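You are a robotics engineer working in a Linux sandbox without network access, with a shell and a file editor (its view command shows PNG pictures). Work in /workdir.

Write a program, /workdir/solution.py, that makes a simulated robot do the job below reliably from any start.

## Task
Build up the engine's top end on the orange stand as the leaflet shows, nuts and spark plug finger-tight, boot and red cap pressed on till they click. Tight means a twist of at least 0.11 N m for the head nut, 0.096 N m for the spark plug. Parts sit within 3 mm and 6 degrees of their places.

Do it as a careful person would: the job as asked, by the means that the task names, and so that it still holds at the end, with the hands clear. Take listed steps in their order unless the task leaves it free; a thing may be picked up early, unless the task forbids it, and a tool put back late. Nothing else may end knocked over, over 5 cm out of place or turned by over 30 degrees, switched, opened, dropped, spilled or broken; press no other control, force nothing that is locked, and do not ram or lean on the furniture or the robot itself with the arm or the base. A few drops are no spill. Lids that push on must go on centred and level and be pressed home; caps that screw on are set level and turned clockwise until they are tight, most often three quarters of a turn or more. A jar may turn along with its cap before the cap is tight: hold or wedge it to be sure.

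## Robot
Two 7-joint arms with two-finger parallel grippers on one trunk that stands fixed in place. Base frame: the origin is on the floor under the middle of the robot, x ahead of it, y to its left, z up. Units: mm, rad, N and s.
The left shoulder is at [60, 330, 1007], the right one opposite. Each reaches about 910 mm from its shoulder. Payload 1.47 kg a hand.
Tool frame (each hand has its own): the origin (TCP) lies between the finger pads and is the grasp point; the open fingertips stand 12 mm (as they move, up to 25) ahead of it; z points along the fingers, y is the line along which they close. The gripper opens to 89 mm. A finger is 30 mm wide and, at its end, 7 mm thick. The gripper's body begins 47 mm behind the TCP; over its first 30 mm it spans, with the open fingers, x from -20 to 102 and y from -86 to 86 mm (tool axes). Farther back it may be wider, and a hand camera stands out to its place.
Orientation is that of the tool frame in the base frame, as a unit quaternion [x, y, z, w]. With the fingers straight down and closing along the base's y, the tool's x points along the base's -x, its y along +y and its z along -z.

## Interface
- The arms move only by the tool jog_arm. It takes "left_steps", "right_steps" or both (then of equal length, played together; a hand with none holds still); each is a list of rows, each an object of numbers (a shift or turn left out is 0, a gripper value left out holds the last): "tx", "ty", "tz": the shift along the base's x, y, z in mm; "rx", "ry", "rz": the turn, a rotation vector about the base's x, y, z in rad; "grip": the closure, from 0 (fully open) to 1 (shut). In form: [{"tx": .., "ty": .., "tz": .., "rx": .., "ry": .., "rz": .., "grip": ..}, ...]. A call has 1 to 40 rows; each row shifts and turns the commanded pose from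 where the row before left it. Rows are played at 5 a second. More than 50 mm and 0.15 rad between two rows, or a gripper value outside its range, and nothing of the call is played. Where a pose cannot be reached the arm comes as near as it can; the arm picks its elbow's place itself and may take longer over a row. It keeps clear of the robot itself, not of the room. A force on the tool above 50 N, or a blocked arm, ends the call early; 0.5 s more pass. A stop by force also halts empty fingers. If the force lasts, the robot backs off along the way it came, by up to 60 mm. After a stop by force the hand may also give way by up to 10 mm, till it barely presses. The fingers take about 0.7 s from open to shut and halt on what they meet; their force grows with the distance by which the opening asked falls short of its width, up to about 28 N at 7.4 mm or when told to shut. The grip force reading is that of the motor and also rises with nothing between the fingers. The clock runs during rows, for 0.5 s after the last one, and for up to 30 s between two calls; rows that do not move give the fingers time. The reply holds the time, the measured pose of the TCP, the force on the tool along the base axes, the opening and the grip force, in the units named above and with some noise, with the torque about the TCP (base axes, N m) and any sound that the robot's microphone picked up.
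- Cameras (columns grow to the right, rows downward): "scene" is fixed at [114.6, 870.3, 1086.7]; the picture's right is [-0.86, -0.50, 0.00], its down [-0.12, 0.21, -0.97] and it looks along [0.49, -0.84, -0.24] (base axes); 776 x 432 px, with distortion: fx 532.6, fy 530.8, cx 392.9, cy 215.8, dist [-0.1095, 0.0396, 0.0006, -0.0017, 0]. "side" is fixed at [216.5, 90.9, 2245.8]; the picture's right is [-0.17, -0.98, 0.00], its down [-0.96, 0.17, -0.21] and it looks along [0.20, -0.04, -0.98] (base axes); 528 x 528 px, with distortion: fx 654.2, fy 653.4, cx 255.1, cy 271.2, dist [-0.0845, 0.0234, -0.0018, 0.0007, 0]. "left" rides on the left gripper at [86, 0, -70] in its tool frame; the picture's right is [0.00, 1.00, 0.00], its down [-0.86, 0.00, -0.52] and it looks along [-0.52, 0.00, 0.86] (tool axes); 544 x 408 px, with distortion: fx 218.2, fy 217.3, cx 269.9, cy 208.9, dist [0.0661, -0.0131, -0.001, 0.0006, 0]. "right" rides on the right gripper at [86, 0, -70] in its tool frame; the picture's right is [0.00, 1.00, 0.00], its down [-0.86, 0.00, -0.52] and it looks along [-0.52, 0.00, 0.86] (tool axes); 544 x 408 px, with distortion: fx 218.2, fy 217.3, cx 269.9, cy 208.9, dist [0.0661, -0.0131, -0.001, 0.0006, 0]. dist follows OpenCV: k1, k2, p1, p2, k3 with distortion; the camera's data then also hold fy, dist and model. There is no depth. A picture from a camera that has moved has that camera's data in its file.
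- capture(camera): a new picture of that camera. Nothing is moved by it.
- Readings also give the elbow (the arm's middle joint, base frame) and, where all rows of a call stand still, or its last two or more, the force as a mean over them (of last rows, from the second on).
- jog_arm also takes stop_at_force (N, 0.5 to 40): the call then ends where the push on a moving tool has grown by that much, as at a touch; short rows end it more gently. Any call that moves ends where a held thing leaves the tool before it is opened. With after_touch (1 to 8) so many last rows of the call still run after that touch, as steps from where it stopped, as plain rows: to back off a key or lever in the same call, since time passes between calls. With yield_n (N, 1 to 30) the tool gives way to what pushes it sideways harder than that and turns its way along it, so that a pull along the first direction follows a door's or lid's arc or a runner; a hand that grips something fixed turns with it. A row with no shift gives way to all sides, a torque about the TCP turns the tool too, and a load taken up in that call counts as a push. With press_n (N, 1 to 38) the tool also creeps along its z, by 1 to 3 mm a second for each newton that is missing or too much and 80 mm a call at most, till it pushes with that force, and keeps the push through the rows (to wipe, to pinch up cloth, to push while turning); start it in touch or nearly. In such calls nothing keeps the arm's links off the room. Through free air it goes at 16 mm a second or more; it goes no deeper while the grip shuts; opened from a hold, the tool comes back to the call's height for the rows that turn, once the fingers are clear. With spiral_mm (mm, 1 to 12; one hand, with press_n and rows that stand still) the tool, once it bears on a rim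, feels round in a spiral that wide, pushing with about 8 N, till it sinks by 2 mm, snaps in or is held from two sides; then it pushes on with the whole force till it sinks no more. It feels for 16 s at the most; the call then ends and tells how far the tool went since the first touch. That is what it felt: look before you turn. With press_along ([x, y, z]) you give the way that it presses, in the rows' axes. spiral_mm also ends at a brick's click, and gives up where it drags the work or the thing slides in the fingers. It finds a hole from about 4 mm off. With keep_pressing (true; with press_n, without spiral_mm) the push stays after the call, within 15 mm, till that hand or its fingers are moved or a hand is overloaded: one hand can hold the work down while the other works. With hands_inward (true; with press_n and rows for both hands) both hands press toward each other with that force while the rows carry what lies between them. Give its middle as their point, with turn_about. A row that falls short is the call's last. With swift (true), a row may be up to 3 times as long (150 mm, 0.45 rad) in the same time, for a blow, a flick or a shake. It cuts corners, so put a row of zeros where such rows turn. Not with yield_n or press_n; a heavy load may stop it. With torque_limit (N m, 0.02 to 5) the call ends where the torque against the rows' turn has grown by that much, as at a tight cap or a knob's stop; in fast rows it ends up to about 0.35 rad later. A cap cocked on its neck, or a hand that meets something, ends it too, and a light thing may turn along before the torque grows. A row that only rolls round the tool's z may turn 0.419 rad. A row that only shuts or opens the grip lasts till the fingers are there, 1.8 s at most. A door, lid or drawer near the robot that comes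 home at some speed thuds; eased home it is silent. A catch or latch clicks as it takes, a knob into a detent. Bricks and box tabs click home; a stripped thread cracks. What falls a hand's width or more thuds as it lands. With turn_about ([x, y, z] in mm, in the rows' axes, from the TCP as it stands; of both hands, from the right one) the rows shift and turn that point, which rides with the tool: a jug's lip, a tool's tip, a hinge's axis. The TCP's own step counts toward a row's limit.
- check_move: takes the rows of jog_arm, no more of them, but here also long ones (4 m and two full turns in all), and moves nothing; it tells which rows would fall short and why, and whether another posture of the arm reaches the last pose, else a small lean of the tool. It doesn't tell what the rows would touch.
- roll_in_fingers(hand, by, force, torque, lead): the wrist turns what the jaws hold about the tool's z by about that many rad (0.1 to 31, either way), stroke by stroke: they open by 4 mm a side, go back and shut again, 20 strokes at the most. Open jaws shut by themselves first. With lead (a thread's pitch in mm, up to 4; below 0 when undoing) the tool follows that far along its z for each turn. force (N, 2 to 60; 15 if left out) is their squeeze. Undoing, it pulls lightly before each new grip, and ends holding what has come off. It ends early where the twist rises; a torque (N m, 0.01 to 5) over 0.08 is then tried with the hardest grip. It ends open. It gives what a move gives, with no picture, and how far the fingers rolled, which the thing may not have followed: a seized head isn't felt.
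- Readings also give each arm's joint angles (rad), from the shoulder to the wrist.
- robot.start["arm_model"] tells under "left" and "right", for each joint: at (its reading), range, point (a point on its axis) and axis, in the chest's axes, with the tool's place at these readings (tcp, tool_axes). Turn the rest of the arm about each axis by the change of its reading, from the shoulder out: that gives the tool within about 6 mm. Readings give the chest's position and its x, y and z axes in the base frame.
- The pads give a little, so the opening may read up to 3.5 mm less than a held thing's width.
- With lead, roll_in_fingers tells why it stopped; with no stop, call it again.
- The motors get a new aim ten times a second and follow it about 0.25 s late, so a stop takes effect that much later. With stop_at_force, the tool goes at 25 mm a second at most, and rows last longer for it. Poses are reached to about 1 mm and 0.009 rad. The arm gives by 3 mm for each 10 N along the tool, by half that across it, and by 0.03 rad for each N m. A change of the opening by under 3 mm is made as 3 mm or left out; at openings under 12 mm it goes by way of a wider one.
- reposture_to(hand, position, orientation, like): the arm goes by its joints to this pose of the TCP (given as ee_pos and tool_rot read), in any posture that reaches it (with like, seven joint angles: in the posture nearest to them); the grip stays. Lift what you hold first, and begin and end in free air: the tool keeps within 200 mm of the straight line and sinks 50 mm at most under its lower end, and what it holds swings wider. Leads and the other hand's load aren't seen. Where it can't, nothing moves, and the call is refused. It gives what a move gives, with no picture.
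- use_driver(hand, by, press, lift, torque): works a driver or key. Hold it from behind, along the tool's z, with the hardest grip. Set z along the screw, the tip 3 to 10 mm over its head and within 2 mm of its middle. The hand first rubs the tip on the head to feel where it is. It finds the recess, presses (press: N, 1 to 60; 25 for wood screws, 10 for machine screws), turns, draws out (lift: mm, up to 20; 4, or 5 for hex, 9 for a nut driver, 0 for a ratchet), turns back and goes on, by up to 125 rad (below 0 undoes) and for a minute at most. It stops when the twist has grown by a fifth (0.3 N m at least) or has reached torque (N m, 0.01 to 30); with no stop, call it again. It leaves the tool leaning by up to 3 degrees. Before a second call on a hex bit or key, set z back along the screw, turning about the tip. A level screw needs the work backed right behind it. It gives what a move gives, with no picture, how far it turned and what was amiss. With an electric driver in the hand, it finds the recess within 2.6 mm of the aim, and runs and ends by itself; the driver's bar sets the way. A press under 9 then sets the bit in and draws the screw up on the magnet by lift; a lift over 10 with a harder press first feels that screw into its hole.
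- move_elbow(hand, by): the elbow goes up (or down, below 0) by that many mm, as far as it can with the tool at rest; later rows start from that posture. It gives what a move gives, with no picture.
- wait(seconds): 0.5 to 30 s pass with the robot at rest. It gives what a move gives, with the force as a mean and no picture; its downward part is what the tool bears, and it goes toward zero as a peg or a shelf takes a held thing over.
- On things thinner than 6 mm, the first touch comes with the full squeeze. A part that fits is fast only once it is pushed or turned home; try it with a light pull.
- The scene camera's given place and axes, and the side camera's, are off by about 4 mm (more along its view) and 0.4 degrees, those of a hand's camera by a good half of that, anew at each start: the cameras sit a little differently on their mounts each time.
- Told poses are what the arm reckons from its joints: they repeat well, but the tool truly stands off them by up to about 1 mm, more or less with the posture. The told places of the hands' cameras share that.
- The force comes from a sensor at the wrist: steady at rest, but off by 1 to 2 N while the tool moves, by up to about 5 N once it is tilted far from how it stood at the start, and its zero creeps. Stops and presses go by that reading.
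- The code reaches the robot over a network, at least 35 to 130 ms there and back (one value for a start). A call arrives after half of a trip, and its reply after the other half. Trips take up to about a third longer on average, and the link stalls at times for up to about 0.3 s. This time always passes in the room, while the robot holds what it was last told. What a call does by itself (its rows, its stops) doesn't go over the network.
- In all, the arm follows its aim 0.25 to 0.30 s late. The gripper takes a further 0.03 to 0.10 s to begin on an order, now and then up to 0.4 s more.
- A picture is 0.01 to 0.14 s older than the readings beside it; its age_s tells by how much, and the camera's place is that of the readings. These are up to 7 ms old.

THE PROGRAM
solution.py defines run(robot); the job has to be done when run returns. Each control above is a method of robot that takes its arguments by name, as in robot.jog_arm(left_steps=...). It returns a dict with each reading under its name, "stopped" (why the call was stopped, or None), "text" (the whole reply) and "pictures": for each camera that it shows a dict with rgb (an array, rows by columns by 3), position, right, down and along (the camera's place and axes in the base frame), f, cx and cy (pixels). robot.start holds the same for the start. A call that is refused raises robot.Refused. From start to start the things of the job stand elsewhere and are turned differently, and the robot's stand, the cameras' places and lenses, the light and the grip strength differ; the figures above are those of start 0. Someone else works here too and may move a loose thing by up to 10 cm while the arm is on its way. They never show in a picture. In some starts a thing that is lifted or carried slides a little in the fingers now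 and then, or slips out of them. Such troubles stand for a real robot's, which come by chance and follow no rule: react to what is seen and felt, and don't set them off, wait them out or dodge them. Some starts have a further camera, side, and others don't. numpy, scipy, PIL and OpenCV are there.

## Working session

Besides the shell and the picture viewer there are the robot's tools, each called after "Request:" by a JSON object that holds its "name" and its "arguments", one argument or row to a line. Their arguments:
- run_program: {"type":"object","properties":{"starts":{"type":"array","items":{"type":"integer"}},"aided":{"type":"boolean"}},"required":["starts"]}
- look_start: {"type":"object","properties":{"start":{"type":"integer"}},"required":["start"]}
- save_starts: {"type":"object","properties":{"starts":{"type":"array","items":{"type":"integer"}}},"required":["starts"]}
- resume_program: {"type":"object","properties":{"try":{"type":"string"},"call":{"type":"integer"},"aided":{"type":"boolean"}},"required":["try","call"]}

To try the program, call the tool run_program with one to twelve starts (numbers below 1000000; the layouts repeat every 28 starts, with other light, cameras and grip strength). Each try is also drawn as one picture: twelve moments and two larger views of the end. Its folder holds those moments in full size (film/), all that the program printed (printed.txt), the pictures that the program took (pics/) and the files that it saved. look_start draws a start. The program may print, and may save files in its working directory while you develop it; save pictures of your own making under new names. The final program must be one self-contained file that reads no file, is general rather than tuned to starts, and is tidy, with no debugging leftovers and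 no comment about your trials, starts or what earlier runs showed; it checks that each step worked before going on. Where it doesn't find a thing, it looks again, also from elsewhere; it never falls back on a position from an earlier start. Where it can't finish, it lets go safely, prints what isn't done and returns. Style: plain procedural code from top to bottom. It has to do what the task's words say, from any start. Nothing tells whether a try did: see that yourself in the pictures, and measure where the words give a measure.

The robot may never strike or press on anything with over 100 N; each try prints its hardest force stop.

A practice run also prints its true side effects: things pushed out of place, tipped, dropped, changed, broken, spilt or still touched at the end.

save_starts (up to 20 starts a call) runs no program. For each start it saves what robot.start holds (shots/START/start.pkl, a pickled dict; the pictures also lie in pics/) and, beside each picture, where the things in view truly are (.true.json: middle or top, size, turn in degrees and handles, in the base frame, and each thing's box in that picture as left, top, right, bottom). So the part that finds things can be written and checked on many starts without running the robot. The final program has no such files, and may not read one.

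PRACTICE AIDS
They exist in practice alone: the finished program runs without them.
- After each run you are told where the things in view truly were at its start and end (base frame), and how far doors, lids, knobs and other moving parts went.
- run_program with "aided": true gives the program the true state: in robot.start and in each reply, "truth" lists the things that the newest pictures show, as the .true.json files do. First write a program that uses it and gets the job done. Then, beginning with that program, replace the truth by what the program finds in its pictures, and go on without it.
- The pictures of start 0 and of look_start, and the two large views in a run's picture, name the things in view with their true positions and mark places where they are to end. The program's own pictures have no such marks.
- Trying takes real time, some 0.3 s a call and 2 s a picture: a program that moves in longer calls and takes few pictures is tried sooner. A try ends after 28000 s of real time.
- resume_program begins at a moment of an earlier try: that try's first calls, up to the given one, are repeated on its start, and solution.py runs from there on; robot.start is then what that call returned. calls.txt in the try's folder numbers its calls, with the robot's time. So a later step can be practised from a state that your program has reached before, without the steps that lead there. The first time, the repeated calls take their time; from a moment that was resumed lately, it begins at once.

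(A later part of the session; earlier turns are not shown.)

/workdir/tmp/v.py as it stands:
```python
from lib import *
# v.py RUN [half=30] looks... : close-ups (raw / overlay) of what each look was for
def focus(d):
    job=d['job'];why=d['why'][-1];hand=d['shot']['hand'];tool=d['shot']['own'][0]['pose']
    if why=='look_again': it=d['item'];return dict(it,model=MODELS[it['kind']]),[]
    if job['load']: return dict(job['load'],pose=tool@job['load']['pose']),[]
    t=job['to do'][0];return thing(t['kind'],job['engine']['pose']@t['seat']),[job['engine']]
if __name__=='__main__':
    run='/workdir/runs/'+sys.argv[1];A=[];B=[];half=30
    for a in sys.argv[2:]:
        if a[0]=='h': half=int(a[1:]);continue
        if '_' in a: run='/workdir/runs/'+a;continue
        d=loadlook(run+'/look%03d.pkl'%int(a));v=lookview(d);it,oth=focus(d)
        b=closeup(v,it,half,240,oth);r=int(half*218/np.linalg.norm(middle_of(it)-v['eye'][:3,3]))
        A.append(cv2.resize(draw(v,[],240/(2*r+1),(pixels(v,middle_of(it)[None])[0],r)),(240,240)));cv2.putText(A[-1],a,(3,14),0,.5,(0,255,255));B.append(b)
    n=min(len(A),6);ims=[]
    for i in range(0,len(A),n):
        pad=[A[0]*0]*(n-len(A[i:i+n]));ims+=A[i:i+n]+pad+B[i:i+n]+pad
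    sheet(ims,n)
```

Request:
{"name": "run_program", "arguments": {
  "starts": [0,2,4,8],
  "aided": true
}}

```text
start 0: the program ran to its end; ended at 616 s after 417 calls; force stops 0; side effects: none; picture: runs/017_start0/film.png
truly, at the start (base frame, mm): crankcase middle [663.0, -11.0, 823.0], turned -84.0 degrees; base gasket middle [715.0, 317.0, 758.0], turned -90.0 degrees; cylinder barrel middle [712.0, 166.0, 779.0], turned -90.0 degrees; hollow dowel middle [787.0, 122.0, 757.0], turned -152.0 degrees; hollow dowel middle [490.0, 400.0, 748.0], turned 176.0 degrees; hollow dowel middle [542.0, 400.0, 748.0], turned 127.0 degrees; hollow dowel middle [515.0, 86.0, 748.0], turned 27.0 degrees; head gasket middle [759.0, -412.0, 752.0], turned -36.0 degrees; cylinder head middle [709.0, -203.0, 762.0], turned -87.0 degrees; copper washer middle [600.0, -180.0, 758.0], turned -87.0 degrees; copper washer middle [604.0, -239.0, 758.0], turned -87.0 degrees; copper washer middle [607.0, -299.0, 758.0], turned -87.0 degrees; copper washer middle [611.0, -359.0, 758.0], turned -87.0 degrees; head nut middle [489.0, -161.0, 755.0], turned 118.0 degrees; head nut middle [653.0, -388.0, 755.0], turned 55.0 degrees; head nut middle [502.0, -272.0, 755.0], turned 45.0 degrees
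truly, at the end (base frame, mm): crankcase middle [617.0, -30.0, 823.0], turned -84.0 degrees; base gasket middle [632.0, -28.0, 817.0], turned -82.0 degrees; cylinder barrel middle [633.0, -34.0, 847.0], turned -83.0 degrees; hollow dowel middle [604.0, -64.0, 877.0], turned -139.0 degrees; hollow dowel middle [604.0, -64.0, 816.0], turned -97.0 degrees; head gasket middle [633.0, -29.0, 878.0], turned 7.0 degrees; cylinder head middle [632.0, -28.0, 892.0], turned -83.0 degrees; copper washer middle [661.0, 7.0, 894.0], turned 164.0 degrees; copper washer middle [667.0, -56.0, 894.0], turned 172.0 degrees; copper washer middle [597.0, 1.0, 904.0], turned -17.0 degrees; copper washer middle [604.0, -64.0, 894.0], turned -41.0 degrees; head nut middle [491.0, -161.0, 755.0], turned 118.0 degrees; head nut middle [655.0, -387.0, 755.0], turned 55.0 degrees; head nut middle [504.0, -271.0, 755.0], turned 45.0 degrees; head nut middle [715.0, -271.0, 755.0], turned -7.0 degrees; spark plug middle [610.0, 294.0, 757.0], turned 109.0 degrees
the fingers didn't get hold of the washer; trying again
the washer can't be taken as it lies; trying again
the washer can't be taken as it lies; trying again
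the washer can't be taken as it lies; trying again
the washer can't be taken as it lies; trying again
the washer isn't seen in its place; trying again
the washer can't be taken as it lies; trying again
the washer can't be taken as it lies; trying again
the washer can't be taken as it lies; trying again
the washer can't be taken as it lies; trying again
the washer can't be taken as it lies; trying again
stopped: the washer couldn't be fitted
not done: washer, nut, nut, nut, nut, plug, boot

start 2: the program ran to its end; ended at 575 s after 398 calls; force stops 0; side effects: none; picture: runs/017_start2/film.png
truly, at the start (base frame, mm): crankcase middle [672.0, 81.0, 823.0], turned -79.0 degrees; base gasket middle [665.0, 417.0, 758.0], turned -90.0 degrees; cylinder barrel middle [632.0, 254.0, 779.0], turned -5.0 degrees; hollow dowel middle [515.0, 489.0, 757.0], turned 26.0 degrees; hollow dowel middle [482.0, 489.0, 757.0], turned -50.0 degrees; hollow dowel middle [496.0, 245.0, 757.0], turned 155.0 degrees; hollow dowel middle [456.0, 237.0, 757.0], turned 16.0 degrees; head gasket middle [626.0, -314.0, 754.0], turned 85.0 degrees; cylinder head middle [639.0, -115.0, 762.0], turned -90.0 degrees; copper washer middle [532.0, -84.0, 758.0], turned -90.0 degrees; copper washer middle [532.0, -144.0, 758.0], turned -90.0 degrees; copper washer middle [531.0, -204.0, 758.0], turned -90.0 degrees; copper washer middle [531.0, -264.0, 758.0], turned -90.0 degrees; head nut middle [445.0, 110.0, 746.0], turned -177.0 degrees; head nut middle [466.0, -328.0, 755.0], turned -88.0 degrees; head nut middle [492.0, -257.0, 755.0], turned 36.0 degrees
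truly, at the end (base frame, mm): crankcase middle [645.0, 88.0, 823.0], turned -77.0 degrees; base gasket middle [659.0, 91.0, 817.0], turned -77.0 degrees; cylinder barrel middle [661.0, 85.0, 847.0], turned -78.0 degrees; hollow dowel middle [635.0, 53.0, 877.0], turned 92.0 degrees; hollow dowel middle [684.0, 129.0, 877.0], turned -178.0 degrees; hollow dowel middle [635.0, 53.0, 816.0], turned 55.0 degrees; head gasket middle [660.0, 91.0, 878.0], turned -167.0 degrees; cylinder head middle [659.0, 92.0, 892.0], turned -77.0 degrees; copper washer middle [635.0, 52.0, 894.0], turned 174.0 degrees; copper washer middle [683.0, 129.0, 894.0], turned -97.0 degrees; copper washer middle [697.0, 67.0, 894.0], turned -143.0 degrees; copper washer middle [465.0, 328.0, 750.0], turned -61.0 degrees; head nut middle [445.0, 110.0, 746.0], turned -177.0 degrees; head nut middle [466.0, -328.0, 755.0], turned -88.0 degrees; head nut middle [492.0, -257.0, 755.0], turned 36.0 degrees; head nut middle [431.0, -248.0, 755.0], turned -14.0 degrees
the fingers didn't get hold of the base gasket; trying again
the washer can't be put down as it is held; trying again
the washer can't be taken as it lies; trying again
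the washer can't be taken as it lies; trying again
the washer can't be taken as it lies; trying again
the washer can't be taken as it lies; trying again
the washer can't be taken as it lies; trying again
the washer can't be taken as it lies; trying again
the washer can't be taken as it lies; trying again
stopped: the washer couldn't be fitted
not done: washer, nut, nut, nut, nut, plug, boot

start 4: the program ran to its end; ended at 1225 s after 785 calls; force stops 0; side effects: none; picture: runs/017_start4/film.png
truly, at the start (base frame, mm): crankcase middle [563.0, 126.0, 823.0], turned -180.0 degrees; base gasket middle [615.0, 467.0, 758.0], turned -90.0 degrees; cylinder barrel middle [646.0, 285.0, 779.0], turned -154.0 degrees; hollow dowel middle [553.0, 467.0, 757.0], turned -98.0 degrees; hollow dowel middle [492.0, 549.0, 748.0], turned 116.0 degrees; hollow dowel middle [521.0, 296.0, 757.0], turned -128.0 degrees; hollow dowel middle [460.0, 298.0, 757.0], turned -177.0 degrees; head gasket middle [655.0, -192.0, 753.0], turned -115.0 degrees; cylinder head middle [593.0, -73.0, 762.0], turned -90.0 degrees; copper washer middle [486.0, -42.0, 758.0], turned -90.0 degrees; copper washer middle [486.0, -102.0, 758.0], turned -90.0 degrees; copper washer middle [486.0, -162.0, 758.0], turned -90.0 degrees; copper washer middle [485.0, -222.0, 758.0], turned -90.0 degrees; head nut middle [416.0, 44.0, 746.0], turned -54.0 degrees; head nut middle [470.0, -269.0, 755.0], turned 33.0 degrees; head nut middle [423.0, -119.0, 755.0], turned -86.0 degrees
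truly, at the end (base frame, mm): crankcase middle [562.0, 126.0, 823.0], turned -180.0 degrees; base gasket middle [562.0, 112.0, 817.0], turned -179.0 degrees; cylinder barrel middle [556.0, 111.0, 847.0], turned -179.0 degrees; hollow dowel middle [530.0, 143.0, 877.0], turned -123.0 degrees; hollow dowel middle [594.0, 79.0, 877.0], turned -8.0 degrees; hollow dowel middle [594.0, 79.0, 816.0], turned -145.0 degrees; hollow dowel middle [530.0, 143.0, 816.0], turned 169.0 degrees; head gasket middle [561.0, 111.0, 878.0], turned -179.0 degrees; cylinder head middle [562.0, 112.0, 892.0], turned -179.0 degrees; copper washer middle [531.0, 79.0, 894.0], turned -86.0 degrees; copper washer middle [594.0, 79.0, 894.0], turned -81.0 degrees; copper washer middle [594.0, 143.0, 894.0], turned 71.0 degrees; copper washer middle [530.0, 143.0, 894.0], turned 124.0 degrees; head nut middle [530.0, 143.0, 908.0], turned 99.0 degrees; head nut middle [595.0, 79.0, 908.0], turned 150.0 degrees; head nut middle [531.0, 79.0, 908.0], turned 111.0 degrees
the base gasket isn't seen in its place; trying again
the fingers met something beside the base gasket; trying again
the nut can't be taken as it lies; trying again
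the nut can't be taken as it lies; trying again
the nut can't be taken as it lies; trying again
the nut can't be taken as it lies; trying again
the plug isn't where it was seen; trying again
the plug isn't seen in its place; trying again
stopped: no plug can be found
not done: plug, boot

start 8: the program ran to its end; ended at 718 s after 536 calls; force stops 0; side effects: none; picture: runs/017_start8/film.png
truly, at the start (base frame, mm): crankcase middle [581.0, 174.0, 823.0], turned -90.0 degrees; base gasket middle [615.0, 529.0, 758.0], turned -90.0 degrees; cylinder barrel middle [570.0, 410.0, 779.0], turned 86.0 degrees; hollow dowel middle [477.0, 570.0, 757.0], turned -136.0 degrees; hollow dowel middle [633.0, 285.0, 746.0], turned 180.0 degrees; hollow dowel middle [546.0, 548.0, 757.0], turned -131.0 degrees; hollow dowel middle [438.0, 582.0, 757.0], turned 15.0 degrees; head gasket middle [551.0, -209.0, 754.0], turned 149.0 degrees; cylinder head middle [615.0, -9.0, 762.0], turned -90.0 degrees; copper washer middle [508.0, 22.0, 758.0], turned -90.0 degrees; copper washer middle [508.0, -38.0, 758.0], turned -90.0 degrees; copper washer middle [508.0, -98.0, 758.0], turned -90.0 degrees; copper washer middle [508.0, -158.0, 758.0], turned -90.0 degrees; head nut middle [423.0, 115.0, 746.0], turned 76.0 degrees; head nut middle [394.0, -34.0, 755.0], turned -172.0 degrees; head nut middle [632.0, -189.0, 755.0], turned -171.0 degrees
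truly, at the end (base frame, mm): crankcase middle [581.0, 174.0, 823.0], turned -90.0 degrees; base gasket middle [595.0, 174.0, 817.0], turned 90.0 degrees; cylinder barrel middle [596.0, 168.0, 847.0], turned -91.0 degrees; hollow dowel middle [563.0, 142.0, 816.0], turned -55.0 degrees; hollow dowel middle [564.0, 142.0, 877.0], turned 48.0 degrees; hollow dowel middle [628.0, 206.0, 816.0], turned -131.0 degrees; head gasket middle [596.0, 175.0, 878.0], turned -90.0 degrees; cylinder head middle [595.0, 174.0, 892.0], turned -90.0 degrees; copper washer middle [513.0, -38.0, 757.0], turned -107.0 degrees; copper washer middle [564.0, 141.0, 894.0], turned -74.0 degrees; copper washer middle [529.0, -53.0, 750.0], turned -43.0 degrees; head nut middle [423.0, 115.0, 746.0], turned 76.0 degrees; head nut middle [393.0, -34.0, 755.0], turned -172.0 degrees; head nut middle [632.0, -189.0, 755.0], turned -171.0 degrees; head nut middle [661.0, -209.0, 755.0], turned 96.0 degrees; spark plug middle [394.0, 406.0, 757.0], turned -100.0 degrees
the dowel slipped out of the fingers; trying again
the head gasket can't be taken as it lies; trying again
the head gasket can't be taken as it lies; trying again
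the head gasket can't be taken as it lies; trying again
the head gasket can't be taken as it lies; trying again
the head gasket can't be taken as it lies; trying again
the head gasket can't be taken as it lies; trying again
the fingers didn't get hold of the washer; trying again
the fingers didn't get hold of the washer; trying again
the washer can't be taken as it lies; trying again
the washer slipped out of the fingers; trying again
the washer can't be taken as it lies; trying again
the washer can't be taken as it lies; trying again
the washer can't be taken as it lies; trying again
the washer can't be taken as it lies; trying again
the washer can't be taken as it lies; trying again
the washer can't be taken as it lies; trying again
the washer can't be taken as it lies; trying again
the washer can't be taken as it lies; trying again
the washer can't be taken as it lies; trying again
stopped: the washer couldn't be fitted
not done: washer, washer, nut, nut, nut, nut, plug, boot
```

```bash
cd /workdir; tmp/lg 017_start4 'STEP 9 ' | grep -v '^ plan' | W=150 cut -c1-150
```

```text
 STEP 9 washer t 357.4 real 643
#56 again washer 0.95 [485.1 -220.9 757.2] az5.6 tilt0.0 d [-0.4 1.4 0.1] T[485. -222. 758.] y-90 t0
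#57 again washer 0.87 [485.1 -222.4 757.2] az-1.2 tilt0.0 d [0. -1.5 -0.] T[485. -222. 758.] y-90 t0
#58 again washer 0.89 [484.9 -222. 757.2] az-2.0 tilt0.0 d [-0.2 0.4 0.] T[485. -222. 758.] y-90 t0
 SHORT right hand would fall short: row 9, 10 (row 9: joint 1 at its end (1 is at the shoulder); short by 35.0 mm and 0.349 rad; another posture of th
 SHORT right hand would fall short: row 9, 10 (row 9: joint 1 at its end (1 is at the shoulder); short by 17.0 mm and 0.122 rad; another posture of th
 SHORT right hand would fall short: row 10 (row 10: joint 1 at its end (1 is at the shoulder); short by 70.0 mm and 0.314 rad; another posture of the 
 UNTANGLE
#59 load 0.57/0.67/0.67 d [-0.1 -0. -0.] a0.5 [530.3 142.5 914.7] T[529. 143. 918.] y122 t6
 lower to 917.5 drop 11.5
 .404 r j3 [537.4 138.4 928.8] ln8 tw106 F [0.2, -0.3, 1.6] Mz 0.01 op 16.7 
 lowered True
#60 seen washer ['0.91/0.78', '0.36/0.90'] [-0.8 -0.3 0.8] az-0.1 tilt0.5 T[531. 143. 894.] y124 t0
## fitted: washer
 STEP 10 washer t 406.2 real 737
#61 again washer 0.98 [485.3 -102.3 757.2] az3.3 tilt0.0 d [-0.6 -0.2 -0.4] T[486. -102. 758.] y-90 t0
#62 again washer 0.91 [485.3 -102.1 757.2] az6.1 tilt0.0 d [-0. 0.1 -0.] T[486. -102. 758.] y-90 t0
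#63 load 0.77/0.79/0.74 d [-0.2 -0. -0.2] a0.2 [594.6 78.7 916.] T[596. 79. 917.] y-79 t0
 lower to 917.1 drop 11.5
 .437 l j3 [602.8 78.9 928.2] ln8 tw25 F [-0.2, -0.2, 0.3] Mz -0.02 op 16.7 
 lowered True
#64 seen washer ['0.92/0.81', '0.78/0.89'] [0.6 0.5 1.] az0.0 tilt0.3 T[594. 79. 894.] y-81 t0
## fitted: washer
 STEP 11 washer t 439.3 real 794
#65 again washer 0.88 [485.4 -42.8 757.2] az6.3 tilt0.0 d [-0.6 -0.7 0.] T[486. -42. 758.] y-90 t0
#66 again washer 0.92 [485.4 -42.7 757.2] az9.0 tilt0.0 d [0. 0.1 0.] T[486. -42. 758.] y-90 t0
#67 again washer 0.96 [485.4 -42. 757.2] az0.9 tilt0.0 d [-0. 0.8 0.] T[486. -42. 758.] y-90 t0
#68 again washer 0.94 [485.6 -42.3 757.2] az-3.6 tilt0.0 d [0.2 -0.3 -0.] T[486. -42. 758.] y-90 t0
#69 load 0.71/0.76/0.75 d [-0.3 0.1 -0.2] a0.2 [530.1 79.2 915.1] T[530. 79. 916.] y-86 t1
 lower to 917.4 drop 11.5
 .479 l j3 [521.4 80.6 928.2] ln7 tw14 F [1.5, 0.4, 0.1] Mz 0.01 op 16.7 
 lowered True
#70 seen washer ['0.83/0.63', '0.31/0.91'] [0.5 0.1 -0.3] az-0.1 tilt1.0 T[531. 78. 894.] y-86 t0
## fitted: washer
 STEP 12 washer t 481.5 real 859
#71 again washer 0.96 [486.2 -161.4 757.2] az-2.5 tilt0.0 d [0.6 0.8 -0.1] T[486. -162. 758.] y-90 t0
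#72 again washer 0.96 [485.9 -161.2 757.2] az-8.5 tilt0.0 d [-0.4 0.2 0.] T[486. -162. 758.] y-90 t0
#73 again washer 0.90 [485.6 -161.4 757.8] az-7.1 tilt3.4 d [-0.3 -0.1 0.7] T[486. -162. 758.] y-90 t0
#74 load 0.69/0.73/0.72 d [-0.1 -0. -0.1] a0.2 [593.2 143. 915.5] T[593. 143. 915.] y74 t3
 lower to 916.8 drop 11.5
 .509 l j3 [603.6 145.5 931.1] ln4 tw34 F [0.5, 0.1, 0.0] Mz -0.01 op 16.7 @3: FORCE
 .510 l j1 [603.7 145.6 928.9] ln4 tw34 F [1.4, -0.1, 0.9] Mz 0.0 op 16.7 
 lowered True
#75 seen washer ['0.92/0.81', '0.47/0.89'] [0.4 0.3 0.9] az-0.1 tilt0.6 T[594. 143. 894.] y72 t0
## fitted: washer
 STEP 13 nut t 512.4 real 917
#76 again nut 0.74 [592.4 -267. 754.7] az168.4 tilt90.0 d [54.3 11. 0.2] T[470. -269. 755.] y33 t90
#77 again nut 0.70 [623.2 -263. 754.7] az-16.4 tilt72.6 d [30.7 3.9 0.] T[470. -269. 755.] y33 t90
## the nut can't be taken as it lies; trying again
#78 again nut 0.41 [416.8 45.1 746.4] az-145.0 tilt87.1 d [0.6 0.7 0.3] T[416. 44. 746.] y-54 t90
#79 again nut 0.40 [417.3 45.2 745.7] az-145.9 tilt90.0 d [0.4 0.1 -0.7] T[416. 44. 746.] y-54 t90
#80 load 0.50/0.62/0.58 d [0.3 0. 0.3] a0.1 [530. 144. 928.5] T[529. 143. 930.] y120 t0
 lower to 919.2 drop 0.5
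 .548 l j4 [511.7 131.7 918.5] ln90 tw54 F [-1.2, -0.7, 0.4] Mz 0.07 op 14.7 @4: FORCE
 lowered True
 SCREW_DOWN
#81 seen nut ['0.45/1.00', '0.27/1.00'] [0.7 0.5 -0.8] az-0.0 tilt1.3 T[530. 142. 916.] y121 t0
 .619 l j13 [530.2 142.6 933.2] ln0 tw65 F [0.6, -0.7, 0.7] Mz -0.17 op 13.2 @4: the torque grew by the amount asked
#82 seen nut ['0.55/1.00', '0.25/1.00'] [0.2 0.4 -0.4] az-0.3 tilt0.8 T[530. 143. 908.] y99 t0
## fitted: nut
 STEP 14 nut t 621.6 real 1269
#83 again nut 0.92 [469.7 -269.6 754.7] az-57.8 tilt90.0 d [-0.7 -0.3 -0.2] T[470. -269. 755.] y33 t90
#84 again nut 0.86 [469.7 -269.6 754.7] az-57.7 tilt90.0 d [0. -0. -0.] T[470. -269. 755.] y33 t90
#85 load 0.56/0.57/0.57 d [-0. 0. -0.] a0.1 [594.2 79.9 927.3] T[594. 80. 928.] y166 t0
 lower to 920.2 drop 0.0
 .647 r j4 [589.4 58.8 920.3] ln90 tw40 F [0.4, -0.6, 0.6] Mz 0.1 op 14.7 @4: FORCE
 lowered True
 SCREW_DOWN
#86 seen nut ['0.52/1.00', '0.40/1.00'] [0.5 0.6 -0.1] az-0.1 tilt0.5 T[595. 79. 916.] y166 t0
 .721 l j13 [595.4 79.8 932.3] ln0 tw61 F [0.5, 0.5, 0.4] Mz -0.08 op 13.2 @4: the torque grew by the amount asked
#87 seen nut ['0.55/1.00', '0.29/1.00'] [0.3 0.3 0.4] az-0.0 tilt0.2 T[595. 79. 908.] y150 t0
## fitted: nut
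 STEP 15 nut t 724.1 real 1628
 SET_ASIDE
 SET_ASIDE
#88 again nut 0.68 [422.4 -119.3 755.2] az-176.0 tilt90.1 d [-0.7 -0.3 0.3] T[423. -119. 755.] y-86 t90
#89 again nut 0.74 [422.3 -119.3 755.1] az-173.8 tilt90.6 d [-0.1 -0.1 -0.] T[423. -119. 755.] y-86 t90
 LAY_DOWN
 .750 r j7 [448.5 -261.1 774.8] ln0 tw-100 F [0.1, 0.2, 0.6] Mz 0.0 op 27.5 @7: FORCE
#90 again nut 0.94 [448.5 -261.3 754.7] az-2.1 tilt90.0 d [0.5 0.7 -0.] T[449. -261. 755.] y89 t90
#91 again nut 0.93 [448.5 -261.5 754.7] az-2.1 tilt90.0 d [0. -0.2 -0.] T[449. -261. 755.] y89 t90
#92 load 0.58/0.59/0.61 d [-0. -0. 0.] a0.1 [530.3 79.7 927.7] T[530. 79. 928.] y136 t0
 lower to 919.9 drop 0.0
 .771 r j4 [516. 63.5 919.5] ln90 tw5 F [0.5, -0.5, 0.4] Mz 0.03 op 14.7 @4: FORCE
 lowered True
 SCREW_DOWN
#93 seen nut ['0.47/1.00', '0.27/1.00'] [0.6 0.3 -0.7] az1.2 tilt1.1 T[531. 79. 916.] y136 t0
 .844 l j13 [529.8 78.7 932.3] ln0 tw24 F [0.1, 0.3, 1.1] Mz -0.17 op 13.2 @6: the torque grew by the amount asked
#94 seen nut ['0.66/0.95', '0.16/1.00'] [0.7 0.6 -0.9] az-0.7 tilt1.0 T[531. 79. 908.] y110 t0
## fitted: nut
 STEP 16 nut t 846.8 real 1964
 SET_ASIDE
 SET_ASIDE
## the nut can't be taken as it lies; trying again
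 SET_ASIDE
 SET_ASIDE
## the nut can't be taken as it lies; trying again
 SET_ASIDE
 SET_ASIDE
## the nut can't be taken as it lies; trying again
 search {}
 SET_ASIDE
#105 again nut 0.69 [621.6 -262.1 755.4] az163.3 tilt88.2 d [0.3 -0.1 -0.1] T[595. 79. 908.] y150 t0
#106 again nut 0.68 [621.2 -262.3 755.6] az163.2 tilt88.3 d [-0.5 -0.2 0.2] T[595. 79. 908.] y150 t0
 LAY_DOWN
 .899 r j7 [449.2 -262.2 777.6] ln0 tw-100 F [-0.3, 0.2, 0.8] Mz 0.0 op 27.3 @7: FORCE
#107 again nut 0.93 [448.8 -262.2 754.7] az0.6 tilt90.0 d [0.8 -0.2 -0.] T[531. 79. 908.] y110 t0
#108 again nut 0.91 [448.9 -262. 754.7] az-0.3 tilt90.0 d [0. 0.2 0.] T[531. 79. 908.] y110 t0
#109 load 0.62/0.70/0.69 d [-0.3 0.3 -0.2] a0.4 [593.5 143.9 928.5] T[530. 143. 908.] y99 t0
 lower to 919.9 drop 0.0
 .927 l j4 [588. 163.9 919.7] ln90 tw-57 F [0.2, -0.9, 1.2] Mz -0.01 op 14.7 @4: FORCE
 lowered True
 SCREW_DOWN
#110 seen nut ['0.49/1.00', '0.29/1.00'] [0.6 0.6 -0.5] az0.3 tilt1.9 T[530. 143. 908.] y99 t0
 .999 l j13 [594.7 144. 933.1] ln0 tw75 F [1.1, 1.8, 0.8] Mz -0.06 op 13.2 @5: the torque grew by the amount asked
 .1005 l j13 [594.1 143.6 932.3] ln1 tw161 F [-0.3, 0.1, 0.9] Mz -0.08 op 14.3 @2: the torque grew by the amount asked
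 .1009 l j13 [593.8 144. 931.8] ln1 tw132 F [-0.7, 1.0, 0.6] Mz -0.04 op 13.2 @4: the torque grew by the amount asked
#111 seen nut ['0.67/1.00', '0.29/1.00'] [-0.4 0.5 0.6] az-0.5 tilt0.5 T[530. 143. 908.] y99 t0
## fitted: nut
 STEP 17 plug t 1012.1 real 2311
## the plug isn't where it was seen; trying again
 search {'plug': 1}
#123 again plug 0.40 [396.5 393.1 756.2] az-139.6 tilt90.0 d [1.1 1.3 -0.9]
#124 again plug 0.37 [397.5 393.8 756.2] az-139.8 tilt90.0 d [0.9 0.6 0.]
#125 load 0.03/0.03/0.00 d [0. 0. 0.] a0.0 [562. 110.8 941.4]
 engine 0.17 [562.4 111.6 739.2] az-179.6 tilt0.0 raw [561.2 111.5 739.4] az-179.0 tilt0.0
#127 load 0.03/0.04/0.00 d [0. 0. 0.] a0.0 [563. 111.5 941.5]
 engine 0.17 [562.5 111.2 739.2] az-179.5 tilt0.0 raw [561.1 111. 739.4] az-179.1 tilt0.0
 lower to 944.0 drop 0.0
 .1097 l j4 [548. 97.2 945.2] ln90 tw-109 F [-1.4, -0.1, 1.1] Mz -0.13 op 10.3 @4: FORCE
 lowered True
 SCREW_DOWN
#128 seen plug ['0.16/0.64', '0.12/0.71'] None
#129 seen plug ['0.19/0.64', '0.12/0.72'] None
#130 seen plug ['0.18/0.64', '0.12/0.72'] None
## the plug isn't seen in its place; trying again
 search {'plug': 1}
## stopped: no plug can be found
## not done: plug, boot
```

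```bash
cd /workdir/tmp; python v.py 017_start4 h45 112 123 124 125 128 130; cp a.png b.png;  python v.py 017_start4 h28 76 77 78 80 81 82;python -c "
import cv2,numpy as np;cv2.imwrite('a.png',np.vstack([cv2.imread('b.png'),cv2.imread('a.png')]))"; sed -n '/STEP 17/,/LOWER/p' ../runs/017_start4/log.txt | grep -A22 'look 124' | cut -c1-150; grep -A22 SURVEY ../runs/017_start4/log.txt | grep -E 'plug|nut|boot'
```

```text
   look 124 ['look_again']
  again plug 0.37 [397.5 393.8 756.2] az-139.8 tilt90.0 d [0.9 0.6 0. ] 
  plan plug left c2.3 [385.2 383.4 776.6] op24 w10
  .1060 l j1 [385.  383.5 799.1] ln0 tw31 F [0.2, 0.4, 0.7] Mz -0.01 op 24.4 J [-0.3  0.5  0.8] 
  .1062 l j6 [385.5 383.4 777.1] ln0 tw31 F [0.3, 0.3, 1.4] Mz -0.02 op 24.4 J [-0.2  0.4  0.6] 
  .1064 l j1 [385.5 383.4 777.1] ln0 tw31 F [-0.1, 0.0, 1.2] Mz -0.02 op 10.3 J [-0.2  0.4  0.6] 
  .1065 l j4 [385.8 384.1 823.4] ln0 tw31 F [0.4, 0.5, 0.3] Mz -0.01 op 10.3 J [-0.4  0.7  0.8] 
  .1072 l j30 [547.3  95.9 957.2] ln90 tw-109 F [-0.6, -0.1, 0.8] Mz -0.06 op 10.3 J [-1.4  1.6 -0.7] 
  look 125 ['line_up']
  load 0.03/0.03/0.00 d [0. 0. 0.] a0.0 [562.  110.8 941.4] 
  engine 0.17 [562.4 111.6 739.2] az-179.6 tilt0.0 raw [561.2 111.5 739.4] az-179.0 tilt0.0
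  .1078 l j25 [ 390.4  399.7 1026.4] ln0 tw-12 F [0.7, -0.1, 0.8] Mz -0.01 op 10.3 J [-0.4  1.4  0.2] 
  .1082 r j16 [ 456.9   98.1 1005. ] ln31 tw-24 F [0.2, 0.0, 0.2] Mz -0.01 op 88.4 J [-0.4  0.6  0.8] 
  look 126 ['line_up']
  .1086 r j16 [ 389.8 -400.3 1026.1] ln0 tw12 F [0.1, 0.1, 0.4] Mz -0.01 op 88.4 J [-0.2  1.3  0. ] 
  .1092 l j25 [548.4  96.7 957.4] ln90 tw-109 F [-0.7, -0.2, 0.4] Mz -0.07 op 10.3 J [-1.4  1.6 -0.7] 
  look 127 ['line_up']
  load 0.03/0.04/0.00 d [0. 0. 0.] a0.0 [563.  111.5 941.5] 
  engine 0.17 [562.5 111.2 739.2] az-179.5 tilt0.0 raw [561.1 111.  739.4] az-179.1 tilt0.0
  .1093 l j1 [547.3  96.2 954.7] ln90 tw-109 F [-1.0, -0.3, 0.6] Mz -0.08 op 10.3 J [-1.4  1.6 -0.7] 
  .1094 l j1 [547.1  96.2 956.1] ln90 tw-109 F [-1.3, -0.2, 0.6] Mz -0.12 op 10.3 J [-1.4  1.6 -0.7] 
  .1094 l j1 [548.7  96.3 955. ] ln90 tw-109 F [-0.9, -0.4, 0.1] Mz -0.06 op 10.3 J [-1.4  1.6 -0.7] 
  .1095 l j1 [547.3  96.5 955. ] ln90 tw-109 F [-1.0, -0.1, 0.3] Mz -0.11 op 10.3 J [-1.4  1.6 -0.7] 
    boot 0.88 [563.1 537.6 757. ] az-77.5 tilt91.3
    nut 0.89 [ 538.2 -277.9  754.5] az163.6 tilt91.1
    nut 0.81 [416.2  44.4 746.1] az-145.6 tilt87.4
    nut 0.77 [ 423.  -118.9  754.8] az-177.2 tilt87.2
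    nut 0.71 [ 470.4 -269.3  754.9] az-56.8 tilt90.0
    plug 0.47 [396.6 393.6 756.3] az-139.7 tilt88.5
```

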